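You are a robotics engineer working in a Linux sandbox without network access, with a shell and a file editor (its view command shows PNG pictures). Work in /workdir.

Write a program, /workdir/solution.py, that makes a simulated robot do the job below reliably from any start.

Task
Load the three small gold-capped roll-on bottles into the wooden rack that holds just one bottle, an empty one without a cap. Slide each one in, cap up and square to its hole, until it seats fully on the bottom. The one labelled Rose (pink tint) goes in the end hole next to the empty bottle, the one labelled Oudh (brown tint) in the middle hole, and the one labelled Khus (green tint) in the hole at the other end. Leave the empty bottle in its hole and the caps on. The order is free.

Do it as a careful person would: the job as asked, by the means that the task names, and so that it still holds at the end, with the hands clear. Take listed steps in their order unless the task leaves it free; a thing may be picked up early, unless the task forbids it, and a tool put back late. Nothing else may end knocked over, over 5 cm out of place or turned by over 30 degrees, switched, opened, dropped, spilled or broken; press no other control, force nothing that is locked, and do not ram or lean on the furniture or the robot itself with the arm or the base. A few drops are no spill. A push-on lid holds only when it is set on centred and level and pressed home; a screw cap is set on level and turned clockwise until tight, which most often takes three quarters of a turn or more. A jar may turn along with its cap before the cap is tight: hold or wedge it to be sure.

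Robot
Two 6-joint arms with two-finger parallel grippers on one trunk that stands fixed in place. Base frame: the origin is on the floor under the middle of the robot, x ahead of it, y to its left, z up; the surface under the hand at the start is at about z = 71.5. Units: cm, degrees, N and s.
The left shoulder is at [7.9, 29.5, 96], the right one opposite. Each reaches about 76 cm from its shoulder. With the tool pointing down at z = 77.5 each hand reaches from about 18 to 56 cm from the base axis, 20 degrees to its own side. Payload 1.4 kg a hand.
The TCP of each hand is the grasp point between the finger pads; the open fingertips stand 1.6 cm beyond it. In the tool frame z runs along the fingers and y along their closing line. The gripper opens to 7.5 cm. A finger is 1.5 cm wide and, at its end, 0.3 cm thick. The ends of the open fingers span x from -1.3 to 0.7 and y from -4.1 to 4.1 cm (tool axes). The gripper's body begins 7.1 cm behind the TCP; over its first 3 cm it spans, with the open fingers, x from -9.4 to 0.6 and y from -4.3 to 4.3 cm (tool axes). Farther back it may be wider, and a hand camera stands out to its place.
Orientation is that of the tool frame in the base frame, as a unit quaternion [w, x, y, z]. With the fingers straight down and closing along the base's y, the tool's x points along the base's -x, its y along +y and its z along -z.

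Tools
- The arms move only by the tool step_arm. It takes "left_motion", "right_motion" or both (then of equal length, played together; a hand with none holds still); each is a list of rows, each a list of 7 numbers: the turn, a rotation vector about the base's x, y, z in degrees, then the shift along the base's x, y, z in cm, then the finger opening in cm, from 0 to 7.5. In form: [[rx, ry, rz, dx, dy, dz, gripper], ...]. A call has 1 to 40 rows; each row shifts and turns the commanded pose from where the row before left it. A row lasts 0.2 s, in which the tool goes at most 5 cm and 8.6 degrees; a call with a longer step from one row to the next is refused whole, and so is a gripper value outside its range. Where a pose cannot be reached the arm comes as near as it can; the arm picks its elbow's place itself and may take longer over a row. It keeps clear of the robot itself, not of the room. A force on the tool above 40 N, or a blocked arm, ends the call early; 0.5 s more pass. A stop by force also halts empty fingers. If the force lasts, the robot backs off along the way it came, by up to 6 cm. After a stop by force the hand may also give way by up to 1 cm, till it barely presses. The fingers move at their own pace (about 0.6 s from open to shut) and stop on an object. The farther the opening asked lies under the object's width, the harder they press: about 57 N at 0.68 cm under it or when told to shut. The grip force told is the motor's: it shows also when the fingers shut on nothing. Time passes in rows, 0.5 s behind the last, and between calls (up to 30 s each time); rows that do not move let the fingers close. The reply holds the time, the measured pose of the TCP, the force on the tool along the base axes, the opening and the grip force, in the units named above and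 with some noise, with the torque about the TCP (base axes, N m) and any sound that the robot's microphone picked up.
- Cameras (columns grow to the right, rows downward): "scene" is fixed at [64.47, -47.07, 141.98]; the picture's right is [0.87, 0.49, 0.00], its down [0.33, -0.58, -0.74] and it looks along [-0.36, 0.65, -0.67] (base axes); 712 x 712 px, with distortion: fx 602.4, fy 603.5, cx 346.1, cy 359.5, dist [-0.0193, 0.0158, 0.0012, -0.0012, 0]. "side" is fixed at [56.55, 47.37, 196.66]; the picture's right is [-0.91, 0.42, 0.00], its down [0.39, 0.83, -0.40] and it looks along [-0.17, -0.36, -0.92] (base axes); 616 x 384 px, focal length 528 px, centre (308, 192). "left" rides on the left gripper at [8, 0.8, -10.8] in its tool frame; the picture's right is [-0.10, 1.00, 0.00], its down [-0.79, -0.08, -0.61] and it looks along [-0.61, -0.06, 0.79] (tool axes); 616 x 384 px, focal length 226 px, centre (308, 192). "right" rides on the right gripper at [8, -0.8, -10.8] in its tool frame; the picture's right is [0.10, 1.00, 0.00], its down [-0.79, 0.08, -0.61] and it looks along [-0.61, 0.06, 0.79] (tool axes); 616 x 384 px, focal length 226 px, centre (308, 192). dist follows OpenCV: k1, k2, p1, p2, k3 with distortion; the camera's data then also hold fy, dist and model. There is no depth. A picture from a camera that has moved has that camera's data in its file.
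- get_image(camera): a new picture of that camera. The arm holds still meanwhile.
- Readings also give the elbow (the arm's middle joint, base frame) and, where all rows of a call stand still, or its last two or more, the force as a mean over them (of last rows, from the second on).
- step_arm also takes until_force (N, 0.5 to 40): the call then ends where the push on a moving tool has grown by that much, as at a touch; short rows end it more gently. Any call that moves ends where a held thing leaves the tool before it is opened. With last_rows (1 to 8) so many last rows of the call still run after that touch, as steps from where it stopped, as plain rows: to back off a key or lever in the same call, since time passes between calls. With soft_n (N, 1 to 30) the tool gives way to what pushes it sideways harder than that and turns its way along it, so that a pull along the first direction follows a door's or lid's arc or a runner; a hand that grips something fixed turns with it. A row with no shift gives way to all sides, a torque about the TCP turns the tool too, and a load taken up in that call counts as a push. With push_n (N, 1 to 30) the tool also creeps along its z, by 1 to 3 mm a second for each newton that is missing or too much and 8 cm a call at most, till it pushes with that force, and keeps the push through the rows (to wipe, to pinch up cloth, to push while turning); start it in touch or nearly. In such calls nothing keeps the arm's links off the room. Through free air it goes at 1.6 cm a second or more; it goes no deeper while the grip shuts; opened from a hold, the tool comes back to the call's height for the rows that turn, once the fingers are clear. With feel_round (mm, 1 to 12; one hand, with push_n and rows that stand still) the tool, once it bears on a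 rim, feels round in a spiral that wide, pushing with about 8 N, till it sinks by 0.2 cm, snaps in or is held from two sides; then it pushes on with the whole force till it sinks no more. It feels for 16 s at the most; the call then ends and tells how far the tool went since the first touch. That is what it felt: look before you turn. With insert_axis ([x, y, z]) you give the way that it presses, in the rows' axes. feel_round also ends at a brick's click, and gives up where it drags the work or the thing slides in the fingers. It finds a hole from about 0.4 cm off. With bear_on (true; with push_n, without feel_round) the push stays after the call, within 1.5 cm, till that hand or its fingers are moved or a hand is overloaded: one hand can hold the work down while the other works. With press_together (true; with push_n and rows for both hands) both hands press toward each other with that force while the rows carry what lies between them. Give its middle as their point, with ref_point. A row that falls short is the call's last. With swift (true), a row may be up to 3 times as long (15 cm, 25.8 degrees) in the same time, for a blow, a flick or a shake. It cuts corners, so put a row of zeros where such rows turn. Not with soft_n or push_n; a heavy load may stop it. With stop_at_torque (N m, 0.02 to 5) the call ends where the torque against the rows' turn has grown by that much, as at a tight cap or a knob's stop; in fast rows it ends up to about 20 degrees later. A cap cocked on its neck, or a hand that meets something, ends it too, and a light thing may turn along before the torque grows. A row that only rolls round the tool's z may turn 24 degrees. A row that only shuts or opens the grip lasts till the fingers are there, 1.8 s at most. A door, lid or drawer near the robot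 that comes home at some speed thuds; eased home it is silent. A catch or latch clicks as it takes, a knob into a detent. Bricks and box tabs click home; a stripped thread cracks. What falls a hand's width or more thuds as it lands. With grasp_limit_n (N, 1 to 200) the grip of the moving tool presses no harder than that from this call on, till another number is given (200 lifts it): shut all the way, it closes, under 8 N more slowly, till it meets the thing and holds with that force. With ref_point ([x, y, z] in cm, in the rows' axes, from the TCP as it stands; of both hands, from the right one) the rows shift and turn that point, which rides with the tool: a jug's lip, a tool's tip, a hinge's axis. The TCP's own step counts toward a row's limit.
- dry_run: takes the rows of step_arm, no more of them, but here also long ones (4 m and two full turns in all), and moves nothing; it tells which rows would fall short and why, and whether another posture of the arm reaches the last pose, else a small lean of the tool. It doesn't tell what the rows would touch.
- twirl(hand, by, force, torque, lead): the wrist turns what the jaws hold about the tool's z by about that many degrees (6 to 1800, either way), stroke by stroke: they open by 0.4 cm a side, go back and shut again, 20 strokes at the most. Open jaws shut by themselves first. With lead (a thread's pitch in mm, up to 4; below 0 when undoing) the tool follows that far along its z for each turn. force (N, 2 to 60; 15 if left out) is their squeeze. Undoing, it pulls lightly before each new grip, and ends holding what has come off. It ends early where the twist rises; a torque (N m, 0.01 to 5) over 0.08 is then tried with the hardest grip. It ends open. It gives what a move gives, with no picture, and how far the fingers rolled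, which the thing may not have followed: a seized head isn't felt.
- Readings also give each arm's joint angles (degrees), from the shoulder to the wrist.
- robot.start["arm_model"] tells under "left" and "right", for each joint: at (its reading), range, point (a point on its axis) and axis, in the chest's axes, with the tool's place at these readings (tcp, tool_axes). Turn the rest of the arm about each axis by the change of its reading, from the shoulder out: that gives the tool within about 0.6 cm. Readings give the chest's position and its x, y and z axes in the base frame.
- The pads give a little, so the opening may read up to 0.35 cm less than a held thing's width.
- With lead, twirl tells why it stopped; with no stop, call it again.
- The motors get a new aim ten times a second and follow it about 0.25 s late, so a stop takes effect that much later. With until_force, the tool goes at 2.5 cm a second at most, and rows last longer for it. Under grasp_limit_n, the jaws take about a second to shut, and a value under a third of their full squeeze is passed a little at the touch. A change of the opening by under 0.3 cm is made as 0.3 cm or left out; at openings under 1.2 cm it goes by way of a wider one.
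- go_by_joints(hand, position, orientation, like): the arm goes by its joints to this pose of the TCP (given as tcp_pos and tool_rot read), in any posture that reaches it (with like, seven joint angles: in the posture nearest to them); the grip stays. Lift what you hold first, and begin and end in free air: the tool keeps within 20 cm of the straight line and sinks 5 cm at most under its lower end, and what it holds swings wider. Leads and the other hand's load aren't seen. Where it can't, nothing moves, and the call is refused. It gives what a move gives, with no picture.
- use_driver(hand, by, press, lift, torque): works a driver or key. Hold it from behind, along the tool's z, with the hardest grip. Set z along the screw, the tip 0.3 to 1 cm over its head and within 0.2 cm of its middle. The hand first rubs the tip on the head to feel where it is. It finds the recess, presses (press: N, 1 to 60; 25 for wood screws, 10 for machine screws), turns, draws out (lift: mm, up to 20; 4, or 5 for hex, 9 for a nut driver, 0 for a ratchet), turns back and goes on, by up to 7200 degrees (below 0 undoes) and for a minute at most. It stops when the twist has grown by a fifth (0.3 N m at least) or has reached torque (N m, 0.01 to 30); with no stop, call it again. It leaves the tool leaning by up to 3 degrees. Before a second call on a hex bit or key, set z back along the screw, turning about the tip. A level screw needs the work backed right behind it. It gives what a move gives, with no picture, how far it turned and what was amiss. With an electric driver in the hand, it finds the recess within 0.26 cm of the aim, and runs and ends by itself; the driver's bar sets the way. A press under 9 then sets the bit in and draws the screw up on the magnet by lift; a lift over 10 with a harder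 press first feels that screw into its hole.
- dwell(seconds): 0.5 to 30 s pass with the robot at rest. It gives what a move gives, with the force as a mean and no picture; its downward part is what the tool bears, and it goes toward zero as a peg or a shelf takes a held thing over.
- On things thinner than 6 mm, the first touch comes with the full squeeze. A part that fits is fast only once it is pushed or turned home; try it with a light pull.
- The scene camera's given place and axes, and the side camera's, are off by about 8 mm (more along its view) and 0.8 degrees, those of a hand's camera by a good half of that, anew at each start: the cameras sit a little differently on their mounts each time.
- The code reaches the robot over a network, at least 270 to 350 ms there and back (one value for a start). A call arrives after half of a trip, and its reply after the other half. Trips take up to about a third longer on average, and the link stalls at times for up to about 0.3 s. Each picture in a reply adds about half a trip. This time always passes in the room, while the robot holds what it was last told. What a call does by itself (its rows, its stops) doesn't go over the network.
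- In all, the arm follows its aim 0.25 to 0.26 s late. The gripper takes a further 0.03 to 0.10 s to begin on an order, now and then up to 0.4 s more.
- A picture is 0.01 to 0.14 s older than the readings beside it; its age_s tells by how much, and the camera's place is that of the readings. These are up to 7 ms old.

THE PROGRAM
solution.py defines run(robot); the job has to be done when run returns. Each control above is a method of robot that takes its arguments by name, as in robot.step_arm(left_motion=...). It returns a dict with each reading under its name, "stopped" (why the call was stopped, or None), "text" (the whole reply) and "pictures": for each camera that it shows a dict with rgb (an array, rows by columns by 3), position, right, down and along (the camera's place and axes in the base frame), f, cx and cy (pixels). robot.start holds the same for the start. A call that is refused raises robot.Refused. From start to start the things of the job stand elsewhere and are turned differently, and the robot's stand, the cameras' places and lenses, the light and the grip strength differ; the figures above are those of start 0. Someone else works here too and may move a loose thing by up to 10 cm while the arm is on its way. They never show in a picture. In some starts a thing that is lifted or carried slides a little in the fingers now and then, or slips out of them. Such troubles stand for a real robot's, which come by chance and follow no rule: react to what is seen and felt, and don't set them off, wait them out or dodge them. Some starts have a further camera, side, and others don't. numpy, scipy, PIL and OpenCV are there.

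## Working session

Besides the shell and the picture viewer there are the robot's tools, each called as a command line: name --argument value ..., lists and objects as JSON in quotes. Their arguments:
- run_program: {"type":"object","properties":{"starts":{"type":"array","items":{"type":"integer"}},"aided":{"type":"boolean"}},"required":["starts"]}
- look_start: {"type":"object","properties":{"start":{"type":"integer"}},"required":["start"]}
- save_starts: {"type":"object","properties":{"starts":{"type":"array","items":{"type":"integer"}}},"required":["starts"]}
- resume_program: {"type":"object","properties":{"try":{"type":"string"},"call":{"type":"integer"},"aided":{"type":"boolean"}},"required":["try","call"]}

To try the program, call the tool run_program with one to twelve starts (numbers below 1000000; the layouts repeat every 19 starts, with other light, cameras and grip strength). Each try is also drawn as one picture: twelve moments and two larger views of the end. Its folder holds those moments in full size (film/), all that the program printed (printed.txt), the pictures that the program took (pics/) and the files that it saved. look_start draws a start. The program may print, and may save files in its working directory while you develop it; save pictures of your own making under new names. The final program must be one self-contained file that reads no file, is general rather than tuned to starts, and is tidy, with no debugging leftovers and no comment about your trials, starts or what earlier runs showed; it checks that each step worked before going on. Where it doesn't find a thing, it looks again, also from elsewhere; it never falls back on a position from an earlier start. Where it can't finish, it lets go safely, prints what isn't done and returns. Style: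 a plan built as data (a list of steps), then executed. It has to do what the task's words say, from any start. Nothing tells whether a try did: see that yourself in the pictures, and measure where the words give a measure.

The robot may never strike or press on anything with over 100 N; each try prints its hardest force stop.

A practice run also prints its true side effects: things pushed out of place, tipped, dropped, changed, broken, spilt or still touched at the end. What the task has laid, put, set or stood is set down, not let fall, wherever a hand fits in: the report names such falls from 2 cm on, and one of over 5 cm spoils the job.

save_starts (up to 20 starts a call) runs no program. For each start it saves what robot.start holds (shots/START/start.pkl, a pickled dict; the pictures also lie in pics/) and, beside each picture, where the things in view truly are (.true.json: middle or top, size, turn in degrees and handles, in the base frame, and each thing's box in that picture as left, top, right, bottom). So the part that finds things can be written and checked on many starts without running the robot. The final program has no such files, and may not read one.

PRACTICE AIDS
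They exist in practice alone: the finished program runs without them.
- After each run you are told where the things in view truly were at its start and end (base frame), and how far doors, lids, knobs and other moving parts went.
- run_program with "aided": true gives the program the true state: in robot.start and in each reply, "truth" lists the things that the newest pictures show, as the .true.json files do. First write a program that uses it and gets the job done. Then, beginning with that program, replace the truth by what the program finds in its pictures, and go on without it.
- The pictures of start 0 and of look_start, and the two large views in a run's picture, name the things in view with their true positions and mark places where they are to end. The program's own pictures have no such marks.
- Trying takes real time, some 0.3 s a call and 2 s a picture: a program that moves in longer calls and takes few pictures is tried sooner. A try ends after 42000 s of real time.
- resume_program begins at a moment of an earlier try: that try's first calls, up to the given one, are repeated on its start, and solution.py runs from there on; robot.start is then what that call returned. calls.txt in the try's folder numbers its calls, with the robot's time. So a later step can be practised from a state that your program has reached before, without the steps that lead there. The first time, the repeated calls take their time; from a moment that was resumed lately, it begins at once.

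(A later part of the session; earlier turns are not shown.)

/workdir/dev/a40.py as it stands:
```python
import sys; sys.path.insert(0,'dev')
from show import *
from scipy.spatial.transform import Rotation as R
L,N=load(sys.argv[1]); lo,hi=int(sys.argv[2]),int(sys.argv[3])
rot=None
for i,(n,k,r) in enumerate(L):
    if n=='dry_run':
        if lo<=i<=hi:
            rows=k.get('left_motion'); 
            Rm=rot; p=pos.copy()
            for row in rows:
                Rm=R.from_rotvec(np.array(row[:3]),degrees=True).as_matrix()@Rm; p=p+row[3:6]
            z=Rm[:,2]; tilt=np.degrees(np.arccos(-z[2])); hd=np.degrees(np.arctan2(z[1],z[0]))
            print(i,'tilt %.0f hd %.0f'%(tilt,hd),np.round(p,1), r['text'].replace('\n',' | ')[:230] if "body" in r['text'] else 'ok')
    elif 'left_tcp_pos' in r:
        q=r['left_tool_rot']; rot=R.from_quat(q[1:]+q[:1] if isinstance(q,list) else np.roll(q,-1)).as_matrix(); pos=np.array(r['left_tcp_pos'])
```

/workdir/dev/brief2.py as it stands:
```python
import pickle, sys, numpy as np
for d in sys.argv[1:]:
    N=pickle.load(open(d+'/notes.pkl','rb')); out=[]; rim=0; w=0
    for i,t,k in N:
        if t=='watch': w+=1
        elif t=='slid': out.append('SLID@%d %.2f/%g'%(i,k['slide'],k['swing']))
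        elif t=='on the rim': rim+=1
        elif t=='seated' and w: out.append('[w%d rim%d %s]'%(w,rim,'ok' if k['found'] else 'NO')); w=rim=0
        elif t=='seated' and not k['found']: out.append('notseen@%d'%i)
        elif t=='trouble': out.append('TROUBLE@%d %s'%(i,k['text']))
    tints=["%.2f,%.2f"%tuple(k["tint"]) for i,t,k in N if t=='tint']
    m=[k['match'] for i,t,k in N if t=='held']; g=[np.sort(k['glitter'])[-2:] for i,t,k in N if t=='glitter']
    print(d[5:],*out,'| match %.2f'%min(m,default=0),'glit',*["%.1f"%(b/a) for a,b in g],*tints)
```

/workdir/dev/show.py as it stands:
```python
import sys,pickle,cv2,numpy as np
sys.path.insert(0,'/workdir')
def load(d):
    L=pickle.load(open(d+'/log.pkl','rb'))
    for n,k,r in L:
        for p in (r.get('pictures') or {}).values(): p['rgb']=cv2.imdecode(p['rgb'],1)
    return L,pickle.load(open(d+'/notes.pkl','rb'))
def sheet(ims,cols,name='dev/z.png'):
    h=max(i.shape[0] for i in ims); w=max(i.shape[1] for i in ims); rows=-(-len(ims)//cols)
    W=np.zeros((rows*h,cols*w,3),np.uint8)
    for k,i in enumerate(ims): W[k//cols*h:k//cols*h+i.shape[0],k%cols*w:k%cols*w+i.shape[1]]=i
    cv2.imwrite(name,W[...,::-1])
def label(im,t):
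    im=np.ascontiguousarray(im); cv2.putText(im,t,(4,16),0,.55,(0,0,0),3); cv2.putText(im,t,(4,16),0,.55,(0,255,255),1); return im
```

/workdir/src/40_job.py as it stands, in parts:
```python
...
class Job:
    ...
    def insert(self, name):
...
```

run_program --starts '[73,75,76,77,78,79,80,82,83,86,88,91]'

```text
start 73: the program ran to its end; ended at 192 s after 152 calls; force stops 0; side effects: none; picture: runs/015_start73/film.png
truly, at the start (base frame, cm): labelled roll-on bottle middle [62.2, 15.6, 74.8], turned -135.0 degrees; first sales rack hole top [41.2, -5.5, 72.3], turned -135.0 degrees; labelled roll-on bottle middle [53.0, 10.6, 74.8], turned -135.0 degrees; third sales rack hole top [36.1, -10.6, 72.3], turned -135.0 degrees; labelled roll-on bottle middle [48.1, 1.4, 74.8], turned -135.0 degrees; fifth sales rack hole top [31.0, -15.7, 72.3], turned -135.0 degrees; roll-on bottle middle [38.6, -8.1, 75.6], turned -135.0 degrees; sales rack middle [36.1, -10.6, 73.0], turned -135.0 degrees; gold cap middle [48.1, 1.4, 78.1], turned -135.0 degrees; felt pen middle [54.8, -17.9, 71.9], turned -37.0 degrees; tester card middle [33.9, -39.6, 71.5], turned -131.0 degrees; syringe plunger middle [59.2, -23.3, 72.4], slid to -0.0 (shut 0.0, open 5.8); syringe middle [60.6, -22.2, 72.4], turned -141.0 degrees; tester card middle [27.6, -47.4, 71.5], turned -140.0 degrees; roller plug middle [64.0, -7.4, 72.5], turned 62.0 degrees; gold cap middle [53.0, 10.6, 78.1], turned -135.0 degrees
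truly, at the end (base frame, cm): labelled roll-on bottle middle [41.4, -5.8, 75.6], turned -136.0 degrees; first sales rack hole top [41.3, -5.6, 72.3], turned -136.0 degrees; labelled roll-on bottle middle [36.3, -10.8, 75.6], turned -136.0 degrees; third sales rack hole top [36.1, -10.7, 72.3], turned -136.0 degrees; labelled roll-on bottle middle [31.1, -15.8, 75.6], turned -146.0 degrees; fifth sales rack hole top [31.0, -15.7, 72.3], turned -136.0 degrees; roll-on bottle middle [38.7, -8.2, 75.6], turned -136.0 degrees; small glass beaker middle [18.4, -58.0, 74.4], turned -135.0 degrees; tester card middle [27.6, -47.4, 71.5], turned -140.0 degrees; tester card middle [33.9, -39.6, 71.5], turned -131.0 degrees; small steel funnel middle [28.6, -61.9, 73.5], turned -135.0 degrees; atomiser button middle [31.8, -72.8, 81.3], slid to -0.0 (shut 0.0, open 0.6); sponge middle [11.7, -67.5, 72.8]; rose water atomiser middle [31.8, -72.8, 75.8], turned -135.0 degrees; gold cap middle [31.1, -15.8, 78.9], turned -146.0 degrees; roll-on bottle middle [62.7, -45.3, 87.8], turned -115.0 degrees
truly, parts that move: syringe plunger slides from 0 (shut) to 58 (open) mm: -0 at the start, -0 to -0 on the way, -0 at the end; atomiser button slides from 0 (shut) to 6 (open) mm: -0 at the start, -0 to -0 on the way, -0 at the end
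Khus: left hand, tilt 30, heading -35
Oudh: left hand, tilt 30, heading -23
Rose: left hand, tilt 30, heading -24
All three bottles are seated.

start 75: the program ran to its end; ended at 234 s after 145 calls; force stops 0; side effects: none; picture: runs/015_start75/film.png
truly, at the start (base frame, cm): labelled roll-on bottle middle [72.8, 19.1, 74.8], turned -135.0 degrees; first sales rack hole top [51.8, -2.0, 72.3], turned -135.0 degrees; labelled roll-on bottle middle [63.6, 14.1, 74.8], turned -135.0 degrees; third sales rack hole top [46.7, -7.1, 72.3], turned -135.0 degrees; labelled roll-on bottle middle [58.7, 4.9, 74.8], turned -135.0 degrees; fifth sales rack hole top [41.6, -12.2, 72.3], turned -135.0 degrees; roll-on bottle middle [49.2, -4.5, 75.6], turned -135.0 degrees; sales rack middle [46.7, -7.1, 73.0], turned -135.0 degrees; gold cap middle [63.6, 14.1, 78.1], turned -135.0 degrees; gold cap middle [58.7, 4.9, 78.1], turned -135.0 degrees; tester card middle [44.5, -36.1, 71.5], turned -131.0 degrees; tester card middle [38.2, -43.8, 71.5], turned -140.0 degrees; felt pen middle [65.4, -14.3, 71.9], turned -37.0 degrees; gold cap middle [72.8, 19.1, 78.1], turned -135.0 degrees; syringe plunger middle [69.8, -19.8, 72.4], slid to -0.0 (shut 0.0, open 5.8); syringe middle [71.2, -18.6, 72.4], turned -141.0 degrees
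truly, at the end (base frame, cm): labelled roll-on bottle middle [52.1, -2.2, 75.6], turned -143.0 degrees; first sales rack hole top [52.0, -2.2, 72.3], turned -136.0 degrees; labelled roll-on bottle middle [46.9, -7.4, 75.6], turned -143.0 degrees; third sales rack hole top [46.9, -7.2, 72.3], turned -136.0 degrees; labelled roll-on bottle middle [41.8, -12.4, 75.6], turned -141.0 degrees; fifth sales rack hole top [41.7, -12.2, 72.3], turned -136.0 degrees; roll-on bottle middle [49.4, -4.7, 75.6], turned -136.0 degrees; small glass beaker middle [29.0, -54.4, 74.4], turned -135.0 degrees; sponge middle [22.3, -64.0, 72.8]; tester card middle [38.2, -43.8, 71.5], turned -140.0 degrees; small steel funnel middle [39.2, -58.3, 73.5], turned -135.0 degrees; atomiser button middle [42.4, -69.3, 81.3], slid to -0.0 (shut 0.0, open 0.6); tester card middle [44.5, -36.1, 71.5], turned -131.0 degrees; rose water atomiser middle [42.4, -69.3, 75.8], turned -135.0 degrees; kitchen scale middle [12.7, -77.1, 72.4], turned -135.0 degrees; gold cap middle [41.8, -12.4, 78.9], turned -141.0 degrees
truly, parts that move: syringe plunger slides from 0 (shut) to 58 (open) mm: -0 at the start, -0 to -0 on the way, -0 at the end; atomiser button slides from 0 (shut) to 6 (open) mm: -0 at the start, -0 to -0 on the way, -0 at the end
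Khus: left hand, tilt 30, heading -46
Oudh: left hand, tilt 30, heading -16
Rose: left hand, tilt 50, heading -10
All three bottles are seated.

start 76: the program ran to its end; ended at 212 s after 157 calls; force stops 0; side effects: none; picture: runs/015_start76/film.png
truly, at the start (base frame, cm): labelled roll-on bottle middle [62.2, 22.6, 74.8], turned -135.0 degrees; first sales rack hole top [41.2, 1.6, 72.3], turned -135.0 degrees; labelled roll-on bottle middle [53.0, 17.7, 74.8], turned -135.0 degrees; third sales rack hole top [36.1, -3.5, 72.3], turned -135.0 degrees; labelled roll-on bottle middle [48.1, 8.5, 74.8], turned -135.0 degrees; fifth sales rack hole top [31.0, -8.6, 72.3], turned -135.0 degrees; roll-on bottle middle [38.6, -1.0, 75.6], turned -135.0 degrees; sales rack middle [36.1, -3.5, 73.0], turned -135.0 degrees; gold cap middle [53.0, 17.7, 78.1], turned -135.0 degrees; gold cap middle [48.1, 8.5, 78.1], turned -135.0 degrees; gold cap middle [62.2, 22.6, 78.1], turned -135.0 degrees; felt pen middle [54.8, -10.8, 71.9], turned -37.0 degrees; tester card middle [33.9, -32.5, 71.5], turned -131.0 degrees; syringe plunger middle [59.2, -16.2, 72.4], slid to -0.0 (shut 0.0, open 5.8); syringe middle [60.6, -15.1, 72.4], turned -141.0 degrees; roller plug middle [64.0, -0.4, 72.5], turned 62.0 degrees
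truly, at the end (base frame, cm): labelled roll-on bottle middle [41.4, 1.4, 75.6], turned -136.0 degrees; first sales rack hole top [41.2, 1.5, 72.3], turned -135.0 degrees; labelled roll-on bottle middle [36.3, -3.7, 75.6], turned -137.0 degrees; third sales rack hole top [36.2, -3.6, 72.3], turned -135.0 degrees; labelled roll-on bottle middle [31.2, -8.9, 75.6], turned -134.0 degrees; fifth sales rack hole top [31.1, -8.7, 72.3], turned -135.0 degrees; roll-on bottle middle [38.7, -1.1, 75.6], turned -135.0 degrees; small glass beaker middle [18.4, -50.9, 74.4], turned -135.0 degrees; atomiser button middle [31.8, -65.8, 81.3], slid to -0.0 (shut 0.0, open 0.6); small steel funnel middle [28.6, -54.8, 73.5], turned -135.0 degrees; tester card middle [27.6, -40.3, 71.5], turned -140.0 degrees; sponge middle [11.7, -60.4, 72.8]; rose water atomiser middle [31.8, -65.8, 75.8], turned -135.0 degrees; tester card middle [33.9, -32.5, 71.5], turned -131.0 degrees; oil pump middle [32.6, -84.2, 90.4], slid to -0.0 (shut 0.0, open 1.3); glass stirring rod middle [41.4, -77.4, 77.5], turned -135.0 degrees
truly, parts that move: syringe plunger slides from 0 (shut) to 58 (open) mm: -0 at the start, -0 to -0 on the way, -0 at the end; atomiser button slides from 0 (shut) to 6 (open) mm: -0 at the start, -0 to -0 on the way, -0 at the end; oil pump slides from 0 (shut) to 13 (open) mm: -0 at the start, -0 to -0 on the way, -0 at the end
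Khus: left hand, tilt 30, heading -46
Oudh: left hand, tilt 30, heading -24
Rose: left hand, tilt 30, heading -26
All three bottles are seated.

start 77: the program ran to its end; ended at 246 s after 166 calls; force stops 0; side effects: none; picture: runs/015_start77/film.png
truly, at the start (base frame, cm): labelled roll-on bottle middle [65.8, 4.9, 74.8], turned -135.0 degrees; first sales rack hole top [44.7, -16.1, 72.3], turned -135.0 degrees; labelled roll-on bottle middle [56.6, 0.0, 74.8], turned -135.0 degrees; third sales rack hole top [39.6, -21.2, 72.3], turned -135.0 degrees; labelled roll-on bottle middle [51.6, -9.2, 74.8], turned -135.0 degrees; fifth sales rack hole top [34.5, -26.3, 72.3], turned -135.0 degrees; roll-on bottle middle [42.1, -18.7, 75.6], turned -135.0 degrees; sales rack middle [39.6, -21.2, 73.0], turned -135.0 degrees; gold cap middle [56.6, 0.0, 78.1], turned -135.0 degrees; gold cap middle [51.6, -9.2, 78.1], turned -135.0 degrees; gold cap middle [65.8, 4.9, 78.1], turned -135.0 degrees; felt pen middle [58.4, -28.5, 71.9], turned -37.0 degrees; tester card middle [37.5, -50.2, 71.5], turned -131.0 degrees; syringe plunger middle [62.7, -33.9, 72.4], slid to -0.0 (shut 0.0, open 5.8); syringe middle [64.2, -32.8, 72.4], turned -141.0 degrees; tester card middle [31.1, -58.0, 71.5], turned -140.0 degrees
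truly, at the end (base frame, cm): labelled roll-on bottle middle [45.6, -17.0, 75.6], turned -150.0 degrees; first sales rack hole top [45.5, -16.9, 72.3], turned -136.0 degrees; labelled roll-on bottle middle [40.4, -22.1, 75.6], turned -145.0 degrees; third sales rack hole top [40.3, -21.9, 72.3], turned -136.0 degrees; labelled roll-on bottle middle [35.1, -27.1, 75.6], turned -139.0 degrees; fifth sales rack hole top [35.1, -26.9, 72.3], turned -136.0 degrees; roll-on bottle middle [42.8, -19.4, 75.6], turned -136.0 degrees; tester card middle [31.1, -58.0, 71.5], turned -140.0 degrees; gold cap middle [35.1, -27.1, 78.9], turned -139.0 degrees; tester card middle [37.5, -50.2, 71.5], turned -131.0 degrees; small glass beaker middle [21.9, -68.6, 74.4], turned -135.0 degrees; gold cap middle [40.4, -22.1, 78.9], turned -145.0 degrees; small steel funnel middle [32.2, -72.5, 73.5], turned -135.0 degrees; sales rack middle [40.3, -21.9, 73.0], turned -136.0 degrees; sponge middle [15.2, -78.1, 72.8]; atomiser button middle [35.4, -83.4, 81.3], slid to -0.0 (shut 0.0, open 0.6)
truly, parts that move: syringe plunger slides from 0 (shut) to 58 (open) mm: -0 at the start, -0 to -0 on the way, -0 at the end; atomiser button slides from 0 (shut) to 6 (open) mm: -0 at the start, -0 to -0 on the way, -0 at the end
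Khus: left hand, tilt 42, heading -41
Oudh: left hand, tilt 42, heading -32
Rose: left hand, tilt 46, heading -44
All three bottles are seated.

start 78: the program ran to its end; ended at 275 s after 319 calls; force stops 0; side effects: none; picture: runs/015_start78/film.png
truly, at the start (base frame, cm): labelled roll-on bottle middle [55.2, 15.6, 74.8], turned -135.0 degrees; first sales rack hole top [34.1, -5.5, 72.3], turned -135.0 degrees; labelled roll-on bottle middle [46.0, 10.6, 74.8], turned -135.0 degrees; third sales rack hole top [29.0, -10.6, 72.3], turned -135.0 degrees; labelled roll-on bottle middle [41.0, 1.4, 74.8], turned -135.0 degrees; fifth sales rack hole top [23.9, -15.7, 72.3], turned -135.0 degrees; roll-on bottle middle [31.5, -8.1, 75.6], turned -135.0 degrees; felt pen middle [47.7, -17.9, 71.9], turned -37.0 degrees; syringe plunger middle [52.1, -23.3, 72.4], slid to -0.0 (shut 0.0, open 5.8); syringe middle [53.5, -22.2, 72.4], turned -141.0 degrees; sales rack middle [29.0, -10.6, 73.0], turned -135.0 degrees; gold cap middle [41.0, 1.4, 78.1], turned -135.0 degrees; roll-on bottle middle [55.7, -45.3, 87.8], turned -115.0 degrees; roller plug middle [57.0, -7.4, 72.5], turned 62.0 degrees; roller plug middle [59.8, -10.4, 72.5], turned -31.0 degrees; tester card middle [26.9, -39.6, 71.5], turned -131.0 degrees
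truly, at the end (base frame, cm): labelled roll-on bottle middle [34.5, -5.8, 75.6], turned -130.0 degrees; first sales rack hole top [34.3, -5.8, 72.3], turned -135.0 degrees; labelled roll-on bottle middle [29.2, -11.0, 75.6], turned -140.0 degrees; third sales rack hole top [29.2, -10.9, 72.3], turned -135.0 degrees; labelled roll-on bottle middle [24.1, -16.2, 75.6], turned -135.0 degrees; fifth sales rack hole top [24.0, -15.9, 72.3], turned -135.0 degrees; roll-on bottle middle [31.7, -8.3, 75.6], turned -135.0 degrees; tester card middle [20.5, -47.4, 71.5], turned -140.0 degrees; tester card middle [26.9, -39.6, 71.5], turned -131.0 degrees; small glass beaker middle [11.3, -58.0, 74.4], turned -135.0 degrees; small steel funnel middle [21.6, -61.9, 73.5], turned -135.0 degrees; atomiser button middle [24.7, -72.8, 81.3], slid to -0.0 (shut 0.0, open 0.6); roll-on bottle middle [55.7, -45.3, 87.8], turned -115.0 degrees; rose water atomiser middle [24.7, -72.8, 75.8], turned -135.0 degrees; gold cap middle [24.1, -16.2, 78.9], turned -135.0 degrees; sponge middle [4.6, -67.5, 72.8]
truly, parts that move: syringe plunger slides from 0 (shut) to 58 (open) mm: -0 at the start, -0 to -0 on the way, -0 at the end; atomiser button slides from 0 (shut) to 6 (open) mm: -0 at the start, -0 to -0 on the way, -0 at the end
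Khus: left hand, tilt 46, heading -98
Oudh: left hand, tilt 30, heading -54
Rose: left hand, tilt 30, heading -25
All three bottles are seated.

start 79: the program ran to its end; ended at 204 s after 139 calls; force stops 0; side effects: none; picture: runs/015_start79/film.png
truly, at the start (base frame, cm): labelled roll-on bottle middle [62.2, 8.5, 74.8], turned -135.0 degrees; first sales rack hole top [41.2, -12.6, 72.3], turned -135.0 degrees; labelled roll-on bottle middle [53.0, 3.5, 74.8], turned -135.0 degrees; third sales rack hole top [36.1, -17.7, 72.3], turned -135.0 degrees; labelled roll-on bottle middle [48.1, -5.7, 74.8], turned -135.0 degrees; fifth sales rack hole top [31.0, -22.8, 72.3], turned -135.0 degrees; roll-on bottle middle [38.6, -15.1, 75.6], turned -135.0 degrees; sales rack middle [36.1, -17.7, 73.0], turned -135.0 degrees; gold cap middle [53.0, 3.5, 78.1], turned -135.0 degrees; gold cap middle [48.1, -5.7, 78.1], turned -135.0 degrees; felt pen middle [54.8, -25.0, 71.9], turned -37.0 degrees; gold cap middle [62.2, 8.5, 78.1], turned -135.0 degrees; tester card middle [33.9, -46.7, 71.5], turned -131.0 degrees; syringe plunger middle [59.2, -30.4, 72.4], slid to -0.0 (shut 0.0, open 5.8); syringe middle [60.6, -29.3, 72.4], turned -141.0 degrees; roller plug middle [64.0, -14.5, 72.5], turned 62.0 degrees
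truly, at the end (base frame, cm): labelled roll-on bottle middle [41.3, -12.7, 75.6], turned -126.0 degrees; first sales rack hole top [41.2, -12.6, 72.3], turned -134.0 degrees; labelled roll-on bottle middle [36.2, -18.0, 75.6], turned -129.0 degrees; third sales rack hole top [36.2, -17.8, 72.3], turned -134.0 degrees; labelled roll-on bottle middle [31.2, -23.1, 75.6], turned -138.0 degrees; fifth sales rack hole top [31.1, -22.9, 72.3], turned -134.0 degrees; roll-on bottle middle [38.7, -15.2, 75.6], turned -134.0 degrees; tester card middle [27.6, -54.4, 71.5], turned -140.0 degrees; tester card middle [33.9, -46.7, 71.5], turned -131.0 degrees; small glass beaker middle [18.4, -65.1, 74.4], turned -135.0 degrees; gold cap middle [31.2, -23.1, 78.9], turned -138.0 degrees; small steel funnel middle [28.6, -68.9, 73.5], turned -135.0 degrees; gold cap middle [36.2, -18.0, 78.9], turned -129.0 degrees; atomiser button middle [31.8, -79.9, 81.3], slid to -0.0 (shut 0.0, open 0.6); sponge middle [11.7, -74.6, 72.8]; sales rack middle [36.2, -17.8, 73.0], turned -134.0 degrees
truly, parts that move: syringe plunger slides from 0 (shut) to 58 (open) mm: -0 at the start, -0 to -0 on the way, -0 at the end; atomiser button slides from 0 (shut) to 6 (open) mm: -0 at the start, -0 to -0 on the way, -0 at the end
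Khus: left hand, tilt 30, heading -41
Oudh: left hand, tilt 30, heading -60
Rose: left hand, tilt 34, heading -32
All three bottles are seated.

start 80: the program ran to its end; ended at 279 s after 284 calls; force stops 0; side effects: none; picture: runs/015_start80/film.png
truly, at the start (base frame, cm): labelled roll-on bottle middle [55.2, 8.5, 74.8], turned -135.0 degrees; first sales rack hole top [34.1, -12.6, 72.3], turned -135.0 degrees; labelled roll-on bottle middle [46.0, 3.5, 74.8], turned -135.0 degrees; third sales rack hole top [29.0, -17.7, 72.3], turned -135.0 degrees; labelled roll-on bottle middle [41.0, -5.7, 74.8], turned -135.0 degrees; fifth sales rack hole top [23.9, -22.8, 72.3], turned -135.0 degrees; roll-on bottle middle [31.5, -15.1, 75.6], turned -135.0 degrees; sales rack middle [29.0, -17.7, 73.0], turned -135.0 degrees; gold cap middle [41.0, -5.7, 78.1], turned -135.0 degrees; felt pen middle [47.7, -25.0, 71.9], turned -37.0 degrees; syringe plunger middle [52.1, -30.4, 72.4], slid to -0.0 (shut 0.0, open 5.8); syringe middle [53.5, -29.3, 72.4], turned -141.0 degrees; gold cap middle [46.0, 3.5, 78.1], turned -135.0 degrees; tester card middle [26.9, -46.7, 71.5], turned -131.0 degrees; roller plug middle [57.0, -14.5, 72.5], turned 62.0 degrees; steel plug dish middle [58.7, -15.6, 72.3], turned -135.0 degrees
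truly, at the end (base frame, cm): labelled roll-on bottle middle [34.3, -12.7, 75.6], turned -135.0 degrees; first sales rack hole top [34.1, -12.7, 72.3], turned -135.0 degrees; labelled roll-on bottle middle [29.1, -17.9, 75.6], turned -136.0 degrees; third sales rack hole top [29.0, -17.7, 72.3], turned -135.0 degrees; labelled roll-on bottle middle [24.0, -22.9, 75.6], turned -130.0 degrees; fifth sales rack hole top [23.9, -22.8, 72.3], turned -135.0 degrees; roll-on bottle middle [31.6, -15.2, 75.6], turned -135.0 degrees; tester card middle [26.9, -46.7, 71.5], turned -131.0 degrees; tester card middle [20.5, -54.4, 71.5], turned -140.0 degrees; gold cap middle [24.0, -22.9, 78.9], turned -130.0 degrees; small glass beaker middle [11.3, -65.1, 74.4], turned -135.0 degrees; small steel funnel middle [21.6, -68.9, 73.5], turned -135.0 degrees; roll-on bottle middle [55.7, -52.4, 87.8], turned -115.0 degrees; gold cap middle [29.1, -17.9, 78.9], turned -136.0 degrees; atomiser button middle [24.7, -79.9, 81.3], slid to -0.0 (shut 0.0, open 0.6); black screw cap middle [60.0, -52.0, 85.8], turned -135.0 degrees
truly, parts that move: syringe plunger slides from 0 (shut) to 58 (open) mm: -0 at the start, -0 to -0 on the way, -0 at the end; atomiser button slides from 0 (shut) to 6 (open) mm: -0 at the start, -0 to -0 on the way, -0 at the end
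Khus: left hand, tilt 46, heading -95
Oudh: left hand, tilt 30, heading -63
Rose: left hand, tilt 30, heading -23
All three bottles are seated.

start 82: the program ran to its end; ended at 209 s after 155 calls; force stops 0; side effects: none; picture: runs/015_start82/film.png
truly, at the start (base frame, cm): labelled roll-on bottle middle [65.8, 19.1, 74.8], turned -135.0 degrees; first sales rack hole top [44.7, -2.0, 72.3], turned -135.0 degrees; labelled roll-on bottle middle [56.6, 14.1, 74.8], turned -135.0 degrees; third sales rack hole top [39.6, -7.1, 72.3], turned -135.0 degrees; labelled roll-on bottle middle [51.6, 4.9, 74.8], turned -135.0 degrees; fifth sales rack hole top [34.5, -12.2, 72.3], turned -135.0 degrees; roll-on bottle middle [42.1, -4.5, 75.6], turned -135.0 degrees; sales rack middle [39.6, -7.1, 73.0], turned -135.0 degrees; gold cap middle [51.6, 4.9, 78.1], turned -135.0 degrees; gold cap middle [56.6, 14.1, 78.1], turned -135.0 degrees; gold cap middle [65.8, 19.1, 78.1], turned -135.0 degrees; felt pen middle [58.4, -14.3, 71.9], turned -37.0 degrees; tester card middle [37.5, -36.1, 71.5], turned -131.0 degrees; syringe plunger middle [62.7, -19.8, 72.4], slid to -0.0 (shut 0.0, open 5.8); syringe middle [64.2, -18.6, 72.4], turned -141.0 degrees; tester card middle [31.1, -43.8, 71.5], turned -140.0 degrees
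truly, at the end (base frame, cm): labelled roll-on bottle middle [44.9, -2.1, 75.6], turned -135.0 degrees; first sales rack hole top [44.8, -2.1, 72.3], turned -135.0 degrees; labelled roll-on bottle middle [39.8, -7.2, 75.6], turned -137.0 degrees; third sales rack hole top [39.7, -7.2, 72.3], turned -135.0 degrees; labelled roll-on bottle middle [34.7, -12.2, 75.6], turned -132.0 degrees; fifth sales rack hole top [34.6, -12.2, 72.3], turned -135.0 degrees; roll-on bottle middle [42.2, -4.6, 75.6], turned -135.0 degrees; small glass beaker middle [21.9, -54.4, 74.4], turned -135.0 degrees; tester card middle [31.1, -43.8, 71.5], turned -140.0 degrees; small steel funnel middle [32.2, -58.3, 73.5], turned -135.0 degrees; atomiser button middle [35.4, -69.3, 81.3], slid to -0.0 (shut 0.0, open 0.6); sponge middle [15.2, -64.0, 72.8]; tester card middle [37.5, -36.1, 71.5], turned -131.0 degrees; rose water atomiser middle [35.4, -69.3, 75.8], turned -135.0 degrees; gold cap middle [34.7, -12.2, 78.9], turned -132.0 degrees; oil pump middle [36.1, -87.8, 90.4], slid to -0.0 (shut 0.0, open 1.3)
truly, parts that move: syringe plunger slides from 0 (shut) to 58 (open) mm: -0 at the start, -0 to -0 on the way, -0 at the end; atomiser button slides from 0 (shut) to 6 (open) mm: -0 at the start, -0 to -0 on the way, -0 at the end; oil pump slides from 0 (shut) to 13 (open) mm: -0 at the start, -0 to -0 on the way, -0 at the end
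Khus: left hand, tilt 30, heading -49
Oudh: left hand, tilt 30, heading -28
Rose: left hand, tilt 34, heading -31
All three bottles are seated.

start 83: the program ran to its end; ended at 237 s after 154 calls; force stops 0; side effects: none; picture: runs/015_start83/film.png
truly, at the start (base frame, cm): labelled roll-on bottle middle [72.8, 19.1, 74.8], turned -135.0 degrees; first sales rack hole top [51.8, -2.0, 72.3], turned -135.0 degrees; labelled roll-on bottle middle [63.6, 14.1, 74.8], turned -135.0 degrees; third sales rack hole top [46.7, -7.1, 72.3], turned -135.0 degrees; labelled roll-on bottle middle [58.7, 4.9, 74.8], turned -135.0 degrees; fifth sales rack hole top [41.6, -12.2, 72.3], turned -135.0 degrees; roll-on bottle middle [49.2, -4.5, 75.6], turned -135.0 degrees; sales rack middle [46.7, -7.1, 73.0], turned -135.0 degrees; gold cap middle [58.7, 4.9, 78.1], turned -135.0 degrees; gold cap middle [63.6, 14.1, 78.1], turned -135.0 degrees; tester card middle [44.5, -36.1, 71.5], turned -131.0 degrees; felt pen middle [65.4, -14.3, 71.9], turned -37.0 degrees; tester card middle [38.2, -43.8, 71.5], turned -140.0 degrees; gold cap middle [72.8, 19.1, 78.1], turned -135.0 degrees
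truly, at the end (base frame, cm): labelled roll-on bottle middle [52.0, -2.2, 75.6], turned -127.0 degrees; first sales rack hole top [51.9, -2.0, 72.3], turned -135.0 degrees; labelled roll-on bottle middle [47.0, -7.2, 75.6], turned -141.0 degrees; third sales rack hole top [46.8, -7.1, 72.3], turned -135.0 degrees; labelled roll-on bottle middle [41.8, -12.3, 75.6], turned -140.0 degrees; fifth sales rack hole top [41.7, -12.1, 72.3], turned -135.0 degrees; roll-on bottle middle [49.4, -4.6, 75.6], turned -135.0 degrees; small glass beaker middle [29.0, -54.4, 74.4], turned -135.0 degrees; sponge middle [22.3, -64.0, 72.8]; tester card middle [38.2, -43.8, 71.5], turned -140.0 degrees; small steel funnel middle [39.2, -58.3, 73.5], turned -135.0 degrees; atomiser button middle [42.4, -69.3, 81.3], slid to -0.0 (shut 0.0, open 0.6); tester card middle [44.5, -36.1, 71.5], turned -131.0 degrees; rose water atomiser middle [42.4, -69.3, 75.8], turned -135.0 degrees; kitchen scale middle [12.7, -77.1, 72.4], turned -135.0 degrees
truly, parts that move: syringe plunger slides from 0 (shut) to 58 (open) mm: -0 at the start, -0 to -0 on the way, -0 at the end; atomiser button slides from 0 (shut) to 6 (open) mm: -0 at the start, -0 to -0 on the way, -0 at the end
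Khus: left hand, tilt 30, heading -46
Oudh: left hand, tilt 34, heading -26
Rose: left hand, tilt 50, heading -10
All three bottles are seated.

start 86: the program ran to its end; ended at 391 s after 614 calls; force stops 0; side effects: none; picture: runs/015_start86/film.png
truly, at the start (base frame, cm): labelled roll-on bottle middle [55.2, 15.6, 74.8], turned -135.0 degrees; first sales rack hole top [34.1, -5.5, 72.3], turned -135.0 degrees; labelled roll-on bottle middle [46.0, 10.6, 74.8], turned -135.0 degrees; third sales rack hole top [29.0, -10.6, 72.3], turned -135.0 degrees; labelled roll-on bottle middle [41.0, 1.4, 74.8], turned -135.0 degrees; fifth sales rack hole top [23.9, -15.7, 72.3], turned -135.0 degrees; roll-on bottle middle [31.5, -8.1, 75.6], turned -135.0 degrees; sales rack middle [29.0, -10.6, 73.0], turned -135.0 degrees; gold cap middle [41.0, 1.4, 78.1], turned -135.0 degrees; felt pen middle [47.8, -17.9, 71.9], turned -37.0 degrees; gold cap middle [46.0, 10.6, 78.1], turned -135.0 degrees; syringe plunger middle [52.1, -23.3, 72.4], slid to -0.0 (shut 0.0, open 5.8); syringe middle [53.5, -22.2, 72.4], turned -141.0 degrees; roller plug middle [57.0, -7.4, 72.5], turned 62.0 degrees; tester card middle [26.9, -39.6, 71.5], turned -131.0 degrees; steel plug dish middle [58.7, -8.5, 72.3], turned -135.0 degrees
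truly, at the end (base frame, cm): labelled roll-on bottle middle [34.4, -5.8, 75.6], turned -142.0 degrees; first sales rack hole top [34.2, -5.7, 72.3], turned -135.0 degrees; labelled roll-on bottle middle [29.2, -11.1, 75.6], turned -140.0 degrees; third sales rack hole top [29.2, -10.8, 72.3], turned -135.0 degrees; labelled roll-on bottle middle [24.1, -16.2, 75.6], turned -137.0 degrees; fifth sales rack hole top [24.1, -15.9, 72.3], turned -135.0 degrees; roll-on bottle middle [31.7, -8.3, 75.6], turned -135.0 degrees; tester card middle [20.5, -47.4, 71.5], turned -140.0 degrees; tester card middle [26.9, -39.6, 71.5], turned -131.0 degrees; small glass beaker middle [11.3, -58.0, 74.4], turned -135.0 degrees; small steel funnel middle [21.6, -61.9, 73.5], turned -135.0 degrees; atomiser button middle [24.8, -72.8, 81.3], slid to -0.0 (shut 0.0, open 0.6); rose water atomiser middle [24.8, -72.8, 75.8], turned -135.0 degrees; roll-on bottle middle [55.7, -45.3, 87.8], turned -115.0 degrees; gold cap middle [24.1, -16.2, 78.9], turned -137.0 degrees; sponge middle [4.6, -67.5, 72.8]
truly, parts that move: syringe plunger slides from 0 (shut) to 58 (open) mm: -0 at the start, -0 to -0 on the way, -0 at the end; atomiser button slides from 0 (shut) to 6 (open) mm: -0 at the start, -0 to -0 on the way, -0 at the end
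load Khus: it is out of reach
load Khus: it is out of reach
load Khus: it is out of reach
load Khus: it is out of reach
Oudh: left hand, tilt 30, heading -57
Rose: left hand, tilt 30, heading -27
check the rack: Khus not seen standing in the rack
Khus: left hand, tilt 30, heading -80
All three bottles are seated.

start 88: the program ran to its end; ended at 240 s after 267 calls; force stops 0; side effects: none; picture: runs/015_start88/film.png
truly, at the start (base frame, cm): labelled roll-on bottle middle [55.2, 8.5, 74.8], turned -135.0 degrees; first sales rack hole top [34.1, -12.6, 72.3], turned -135.0 degrees; labelled roll-on bottle middle [46.0, 3.5, 74.8], turned -135.0 degrees; third sales rack hole top [29.0, -17.7, 72.3], turned -135.0 degrees; labelled roll-on bottle middle [41.0, -5.7, 74.8], turned -135.0 degrees; fifth sales rack hole top [23.9, -22.8, 72.3], turned -135.0 degrees; roll-on bottle middle [31.5, -15.1, 75.6], turned -135.0 degrees; sales rack middle [29.0, -17.7, 73.0], turned -135.0 degrees; gold cap middle [41.0, -5.7, 78.1], turned -135.0 degrees; felt pen middle [47.7, -25.0, 71.9], turned -37.0 degrees; syringe plunger middle [52.1, -30.4, 72.4], slid to -0.0 (shut 0.0, open 5.8); syringe middle [53.5, -29.3, 72.4], turned -141.0 degrees; gold cap middle [46.0, 3.5, 78.1], turned -135.0 degrees; roller plug middle [57.0, -14.5, 72.5], turned 62.0 degrees; tester card middle [26.9, -46.7, 71.5], turned -131.0 degrees; steel plug dish middle [58.7, -15.6, 72.3], turned -135.0 degrees
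truly, at the end (base frame, cm): labelled roll-on bottle middle [34.2, -12.8, 75.6], turned -139.0 degrees; first sales rack hole top [34.1, -12.7, 72.3], turned -135.0 degrees; labelled roll-on bottle middle [29.1, -18.0, 75.6], turned -136.0 degrees; third sales rack hole top [29.0, -17.8, 72.3], turned -135.0 degrees; labelled roll-on bottle middle [24.0, -23.1, 75.6], turned -130.0 degrees; fifth sales rack hole top [24.0, -22.9, 72.3], turned -135.0 degrees; roll-on bottle middle [31.6, -15.2, 75.6], turned -135.0 degrees; tester card middle [26.9, -46.7, 71.5], turned -131.0 degrees; tester card middle [20.5, -54.4, 71.5], turned -140.0 degrees; gold cap middle [24.0, -23.1, 78.9], turned -130.0 degrees; small glass beaker middle [11.3, -65.1, 74.4], turned -135.0 degrees; small steel funnel middle [21.6, -68.9, 73.5], turned -135.0 degrees; roll-on bottle middle [55.7, -52.4, 87.8], turned -115.0 degrees; gold cap middle [29.1, -18.0, 78.9], turned -136.0 degrees; atomiser button middle [24.7, -79.9, 81.3], slid to -0.0 (shut 0.0, open 0.6); sales rack middle [29.0, -17.8, 73.0], turned -135.0 degrees
truly, parts that move: syringe plunger slides from 0 (shut) to 58 (open) mm: -0 at the start, -0 to -0 on the way, -0 at the end; atomiser button slides from 0 (shut) to 6 (open) mm: -0 at the start, -0 to -0 on the way, -0 at the end
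Khus: left hand, tilt 54, heading -96
Oudh: left hand, tilt 30, heading -64
Rose: left hand, tilt 30, heading -54
All three bottles are seated.

start 91: the program ran to its end; ended at 223 s after 138 calls; force stops 0; side effects: none; picture: runs/015_start91/film.png
truly, at the start (base frame, cm): labelled roll-on bottle middle [72.8, 19.1, 74.8], turned -135.0 degrees; first sales rack hole top [51.8, -2.0, 72.3], turned -135.0 degrees; labelled roll-on bottle middle [63.6, 14.2, 74.8], turned -135.0 degrees; third sales rack hole top [46.7, -7.1, 72.3], turned -135.0 degrees; labelled roll-on bottle middle [58.7, 5.0, 74.8], turned -135.0 degrees; fifth sales rack hole top [41.6, -12.2, 72.3], turned -135.0 degrees; roll-on bottle middle [49.2, -4.5, 75.6], turned -135.0 degrees; sales rack middle [46.7, -7.1, 73.0], turned -135.0 degrees; gold cap middle [58.7, 5.0, 78.1], turned -135.0 degrees; gold cap middle [63.6, 14.2, 78.1], turned -135.0 degrees; tester card middle [44.6, -36.1, 71.5], turned -131.0 degrees; gold cap middle [72.8, 19.1, 78.1], turned -135.0 degrees; felt pen middle [65.4, -14.3, 71.9], turned -37.0 degrees; tester card middle [38.2, -43.8, 71.5], turned -140.0 degrees
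truly, at the end (base frame, cm): labelled roll-on bottle middle [52.0, -2.2, 75.6], turned -132.0 degrees; first sales rack hole top [51.8, -2.1, 72.3], turned -134.0 degrees; labelled roll-on bottle middle [47.0, -7.4, 75.6], turned -139.0 degrees; third sales rack hole top [46.9, -7.3, 72.3], turned -134.0 degrees; labelled roll-on bottle middle [42.1, -12.6, 75.6], turned -139.0 degrees; fifth sales rack hole top [41.9, -12.5, 72.3], turned -134.0 degrees; roll-on bottle middle [49.3, -4.6, 75.6], turned -133.0 degrees; small glass beaker middle [29.0, -54.4, 74.4], turned -135.0 degrees; sponge middle [22.3, -64.0, 72.8]; tester card middle [38.2, -43.8, 71.5], turned -140.0 degrees; small steel funnel middle [39.3, -58.3, 73.5], turned -135.0 degrees; atomiser button middle [42.4, -69.3, 81.3], slid to -0.0 (shut 0.0, open 0.6); tester card middle [44.6, -36.1, 71.5], turned -131.0 degrees; rose water atomiser middle [42.4, -69.3, 75.8], turned -135.0 degrees; kitchen scale middle [12.7, -77.1, 72.4], turned -135.0 degrees; gold cap middle [42.1, -12.6, 78.9], turned -139.0 degrees
truly, parts that move: atomiser button slides from 0 (shut) to 6 (open) mm: -0 at the start, -0 to -0 on the way, -0 at the end; syringe plunger slides from 0 (shut) to 58 (open) mm: -0 at the start, -0 to -0 on the way, -0 at the end
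Khus: left hand, tilt 30, heading -46
Oudh: left hand, tilt 34, heading -26
Rose: left hand, tilt 50, heading -9
All three bottles are seated.
```

```bash
cd /workdir && python3 dev/brief2.py runs/015_* | cut -c1-200; python3 dev/a40.py runs/015_start86 29 120 2>/dev/null | cut -c1-215 | sed 's/left hand would fall short: row 2 (row 2: the arm would meet the robot.s body; //' | cut -c1-75 | awk 'NR%3==1 || /ok$/' | head -50
```

```text
015_start73 [w7 rim0 ok] [w8 rim0 ok] [w8 rim0 ok] | match 0.93 glit 4.2 -0.17,-0.74 -0.25,-0.12 0.30,-0.47
015_start75 [w12 rim1 ok] [w15 rim1 ok] [w7 rim0 ok] | match 0.92 glit 2.9 -0.26,-0.25 -0.21,-0.80 0.29,-0.55
015_start76 [w8 rim0 ok] [w9 rim0 ok] [w7 rim0 ok] | match 0.92 glit 4.9 -0.26,-0.72 -0.23,-0.24 0.32,-0.59
015_start77 [w19 rim2 ok] SLID@102 0.20/0 [w14 rim0 ok] [w8 rim0 ok] | match 0.82 glit 5.0 -0.31,-0.27 -0.18,-0.77 0.25,-0.58
015_start78 [w8 rim0 ok] [w7 rim0 ok] SLID@260 0.25/0 [w26 rim3 ok] | match 0.86 glit 4.0 -0.30,-0.88 -0.34,-0.19 0.28,-0.70
015_start79 [w9 rim0 ok] SLID@85 0.75/0 [w7 rim0 ok] [w7 rim0 ok] | match 0.85 glit 4.1 0.23,-0.36 -0.10,-0.44 -0.12,-0.07
015_start80 [w7 rim0 ok] SLID@186 1.75/0 [w8 rim0 ok] SLID@239 0.15/0 [w19 rim2 ok] | match 0.82 glit 4.0 -0.26,-0.22 -0.31,-0.89 0.26,-0.55
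015_start82 [w9 rim0 ok] [w11 rim0 ok] [w8 rim0 ok] | match 0.93 glit 4.4 -0.25,-0.16 -0.16,-0.76 0.28,-0.44
015_start83 [w11 rim0 ok] [w14 rim1 ok] SLID@120 0.15/0 [w14 rim1 ok] | match 0.85 glit 5.1 -0.20,-0.21 -0.11,-0.74 0.32,-0.40
015_start86 TROUBLE@128 it is out of reach TROUBLE@230 it is out of reach TROUBLE@332 it is out of reach TROUBLE@434 it is out of reach [w7 rim0 ok] [w12 rim1 ok] notseen@550 notseen@553 TROUBLE@553 K
015_start88 [w7 rim0 ok] [w7 rim0 ok] SLID@240 0.20/0 [w10 rim0 ok] | match 0.94 glit 3.0 0.27,-0.49 -0.16,-0.10 -0.17,-0.69
015_start91 [w11 rim0 ok] SLID@79 1.70/0 [w8 rim0 ok] [w8 rim0 ok] | match 0.84 glit 4.6 -0.25,-0.26 -0.19,-0.77 0.29,-0.50
29 tilt 35 hd -55 [ 21.2 -17.9  79.5] short by 5.4 cm and 0.0 degrees; no c
32 tilt 36 hd -81 [ 21.3 -17.8  79.5] short by 6.0 cm and 0.0 degrees; no c
35 tilt 35 hd -107 [ 21.4 -17.8  79.4] short by 5.0 cm and 0.0 degrees; no 
38 tilt 33 hd -133 [ 21.5 -17.7  79.1] short by 4.0 cm and 0.0 degrees; no 
41 tilt 40 hd -63 [ 21.2 -17.9  79.6] short by 5.9 cm and 0.0 degrees; no c
44 tilt 40 hd -89 [ 21.3 -17.8  79.6] short by 5.9 cm and 0.0 degrees; no c
47 tilt 39 hd -116 [ 21.4 -17.7  79.4] short by 4.6 cm and 0.0 degrees; no 
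50 tilt 44 hd -72 [ 21.2 -17.8  79.7] short by 6.0 cm and 0.0 degrees; no c
53 tilt 44 hd -98 [ 21.4 -17.7  79.6] short by 5.3 cm and 0.0 degrees; no c
56 tilt 48 hd -72 [ 21.2 -17.8  79.8] short by 6.2 cm and 0.0 degrees; no c
59 tilt 48 hd -99 [ 21.4 -17.7  79.7] short by 5.3 cm and 0.0 degrees; no c
62 tilt 52 hd -81 [ 21.3 -17.7  79.9] short by 6.2 cm and 0.0 degrees; no c
65 tilt 51 hd -108 [ 21.5 -17.6  79.6] short by 3.4 cm and 0.0 degrees; no 
68 tilt 56 hd -90 [ 21.3 -17.6  79.9] short by 6.1 cm and 0.0 degrees; no c
71 tilt 60 hd -71 [ 21.1 -17.6  80. ] short by 9.2 cm and 0.0 degrees; no c
74 tilt 60 hd -99 [ 21.4 -17.5  79.8] short by 5.5 cm and 0.0 degrees; no c
77 tilt 64 hd -81 [ 21.2 -17.5  80.1] short by 6.5 cm and 0.0 degrees; no c
80 tilt 63 hd -109 [ 21.5 -17.4  79.7] short by 1.9 cm and 0.0 degrees; no 
```

```bash
cd /workdir && python3 dev/a40.py runs/015_start86 480 614 2>/dev/null | sed 's/left hand would fall short: row 2 (row 2: the arm would meet the robot.s body; //' | cut -c1-75 | tail -32; grep -n "def reaches" -A20 src/30_arm.py
```

```text
506 tilt 39 hd -9 [31.5 -7.3 77.5] short by 4.9 cm and 0.0 degrees; no clea
517 tilt 34 hd -38 [31.4 -7.3 77.6] ok
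518 tilt 34 hd -38 [27.9 -4.8 88.4] ok
548 tilt 36 hd -62 [23.7 -6.8 86.8] ok
551 tilt 37 hd -89 [27.3 -6.3 88. ] ok
556 tilt 34 hd -55 [ 21.2 -18.   78.8] short by 3.5 cm and 0.0 degrees; no 
557 tilt 35 hd -63 [ 21.2 -18.   78.8] short by 3.6 cm and 0.0 degrees; no 
558 tilt 35 hd -72 [ 21.3 -18.   78.8] short by 3.2 cm and 0.0 degrees; no 
559 tilt 35 hd -80 [ 21.3 -18.   78.8] ok
560 tilt 38 hd -54 [ 21.2 -18.   78.9] short by 4.4 cm and 0.0 degrees; no 
561 tilt 39 hd -63 [ 21.2 -18.   78.9] short by 4.5 cm and 0.0 degrees; no 
562 tilt 39 hd -72 [ 21.2 -18.   78.9] short by 4.2 cm and 0.0 degrees; no 
563 tilt 39 hd -80 [ 21.3 -17.9  78.9] ok
564 tilt 42 hd -54 [ 21.1 -18.   79. ] short by 5.3 cm and 0.0 degrees; no 
565 tilt 43 hd -63 [ 21.2 -18.   79. ] short by 5.4 cm and 0.0 degrees; no 
566 tilt 43 hd -71 [ 21.2 -17.9  79. ] short by 5.3 cm and 0.0 degrees; no 
567 tilt 43 hd -80 [ 21.3 -17.9  79. ] ok
568 tilt 47 hd -62 [ 21.1 -17.9  79.1] short by 6.3 cm and 0.0 degrees; no 
569 tilt 47 hd -71 [ 21.2 -17.9  79.1] short by 6.2 cm and 0.0 degrees; no 
570 tilt 47 hd -80 [ 21.3 -17.8  79.1] ok
571 tilt 35 hd -89 [ 21.3 -17.9  78.7] ok
572 tilt 51 hd -62 [ 21.1 -17.9  79.2] short by 7.0 cm and 0.0 degrees; no 
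573 tilt 51 hd -71 [ 21.2 -17.8  79.2] short by 7.2 cm and 0.0 degrees; no 
574 tilt 51 hd -80 [ 21.3 -17.8  79.2] ok
575 tilt 35 hd -98 [ 21.4 -17.9  78.7] ok
576 tilt 39 hd -89 [ 21.3 -17.9  78.8] ok
577 tilt 55 hd -71 [ 21.2 -17.7  79.3] short by 8.2 cm and 0.0 degrees; no 
578 tilt 55 hd -80 [ 21.2 -17.7  79.2] short by 0.6 cm and 0.0 degrees; no 
579 tilt 55 hd -89 [ 21.3 -17.7  79.2] ok
590 tilt 34 hd -82 [ 20.8 -17.7  77.8] ok
591 tilt 34 hd -82 [ 20.4 -13.5  88.6] ok
611 tilt 36 hd -63 [23.8 -6.9 86.7] ok
66:    def reaches(self, goal):
67-        """Whether the arm gets to a pose from above, with room to spare in its joints and to the robot's body."""
68-        joints, readings = np.array([0, 35, 85, 20, 90, 0]) * DEG, []
69-        joints[0] = self.bearing(goal[:3, 3]) * np.sign(self.chain.axes[0, 2])
70-        for place, bend in ((goal, 10 * DEG), (raised(goal), 3 * DEG)):
71-            joints, miss = self.chain.solve(inv(self.base()) @ place, joints)
72-            reading = joints - self.offsets()
73-            spare = np.minimum(reading - self.chain.limits[:, 0], self.chain.limits[:, 1] - reading)
74-            if miss > 0.05 or np.delete(spare, ELBOW).min() < 4 * DEG or joints[ELBOW] < STRAIGHT_ELBOW + bend:
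75-                return False
76-            readings.append(shifted(self.chain.forward(reading), [-1.5, 0, -1]))
77-        nearest = apply(goal, np.vstack([self.BODY, self.camera[:3, 3]]))[:, 0].min()
78-        if not NEAR_BODY[0] < nearest < NEAR_BODY[1]:
79-            return nearest > NEAR_BODY[0]
80-        way = [self.chain.forward(self.aim), *readings[::-1]]
81-        rows = [[*row_between(a, b), self.opening] for a, b in zip(way, way[1:])]
82-        return "robot's body" not in self.robot.dry_run(**{self.hand + "_motion": rows})["text"]
83-
84-    def send(self, aims, **options):
85-        """Step through joint aims, a row or more to each."""
86-        rows, before, last = [], self.joints, self.chain.forward(self.aim)
```

```bash
cd /workdir && python3 - <<'E'
import sys; sys.path.insert(0,'dev')
from show import *
L,N=load('runs/015_start86')
for i in (32,35,38,558,559,578):
    print(i,np.round(L[i][1]['left_motion'],1).tolist()); print('   ',L[i][2]['text'][:700])
for i in (27,554):
    print(i,L[i][0],L[i][2]['text'][:900])
E
```

```text
32 [[-6.0, -4.4, -40.1, -16.9, -20.0, 1.9, 7.5], [-0.0, 0.0, -0.0, -0.1, -0.4, -10.6, 7.5]]
    left hand would fall short: row 2 (row 2: the arm would meet the robot's body; short by 6.0 cm and 0.0 degrees; no clear posture reaches the last pose from here; it does with the tool turned by [-5.0, 24.0, -17.0] degrees about the base axes)
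35 [[-5.6, -5.6, -70.1, -16.8, -19.9, 1.8, 7.5], [-0.0, 0.0, -0.0, -0.0, -0.4, -10.6, 7.5]]
    left hand would fall short: row 2 (row 2: the arm would meet the robot's body; short by 5.0 cm and 0.0 degrees; no clear posture reaches the last pose from here; it does with the tool turned by [9.0, 23.0, -17.0] degrees about the base axes)
38 [[-4.9, -6.4, -100.1, -16.8, -19.9, 1.5, 7.5], [-0.0, 0.0, -0.0, -0.0, -0.4, -10.6, 7.5]]
    left hand would fall short: row 2 (row 2: the arm would meet the robot's body; short by 4.0 cm and 0.0 degrees; no clear posture reaches the last pose from here; it does with the tool turned by [10.0, 8.0, -8.0] degrees about the base axes)
558 [[0.8, 3.7, 21.7, -7.4, -11.4, -0.7, 3.0], [-0.0, 0.0, -0.0, -0.2, -0.3, -10.5, 3.0]]
    left hand would fall short: row 2 (row 2: the arm would meet the robot's body; short by 3.2 cm and 0.0 degrees; no clear posture reaches the last pose from here; it does with the tool turned by [-5.0, 11.0, -9.0] degrees about the base axes)
559 [[1.1, 2.6, 11.7, -7.3, -11.4, -0.7, 3.0], [-0.0, 0.0, -0.0, -0.2, -0.3, -10.5, 3.0]]
    every row is in reach
578 [[-18.8, 1.1, 11.3, -7.4, -11.1, -0.2, 3.0], [-0.0, 0.0, -0.0, -0.2, -0.3, -10.6, 3.0]]
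    left hand would fall short: row 2 (row 2: the arm would meet the robot's body; short by 0.6 cm and 0.0 degrees; no clear posture reaches the last pose from here; it does with the tool turned by [-2.0, 8.0, -12.0] degrees about the base axes)
27 step_arm t: 47.8
left_tcp_pos: [38.27, 2.55, 88.2]
left_tool_rot: [0.23, 0.322, 0.913, -0.096]
left_contact_force: [0.7, 0.6, 2.0]
left_torque: [0.03, 0.05, 0.04]
left_grip_width: 7.5
left_grasp_force: 0.2
left_joint angles: [39.8, 20.4, 0.0, 105.1, 25.6, 88.9, 1.3]
left_elbow: [14.61, 22.79, 120.71]
right_tcp_pos: [22.93, -47.18, 99.52]
right_tool_rot: [-0.003, 0.15, 0.989, 0.0]
right_contact_force: [-1.8, 1.5, -0.9]
right_torque: [-0.02, -0.04, 0.0]
right_grip_width: 7.5
right_grasp_force: 0.1
right_joint angles: [-41.0, 2.2, 0.0, 99.0, 79.1, 90.2, -23.7]
right_elbow: [8.31, -32.01, 122.39]
left joints allow a turn about the tool's z of: [120.0, -120.0]
chest position: [0.02, 0.01, 95.99]
chest axes: [[1.0, 0.0, 0.0], [0.0, 1.0, 0.0], [0.0, 0.0, 1.0]]
554 step_arm t: 329.0
left_tcp_pos: [28.81, -6.28, 90.06]
left_tool_rot: [0.23, 0.681, 0.662, -0.213]
left_contact_force: [-0.9, -0.2, -2.2]
left_torque: [-0.02, -0.03, 0.02]
left_grip_width: 3.02
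left_grasp_force: 0.1
left_joint angles: [53.2, 17.4, 0.0, 106.8, 24.6, 69.8, -32.8]
left_elbow: [11.88, 22.09, 121.2]
right_tcp_pos: [22.91, -47.22, 99.52]
right_tool_rot: [-0.005, 0.149, 0.989, 0.002]
right_contact_force: [0.1, -0.1, 0.4]
right_torque: [-0.03, -0.05, -0.05]
right_grip_width: 7.5
right_grasp_force: 0.1
right_joint angles: [-41.1, 2.4, 0.0, 98.8, 79.3, 90.1, -24.0]
right_elbow: [8.39, -32.08, 122.39]
left joints allow a turn about the tool's z of: [80.0, -160.0]
chest position: [0.02, 0.01, 95.99]
chest axes: [[1.0, 0.0, 0.0], [0.0, 1.0, 0.0], [0.0, 0.0, 1.0]]
```

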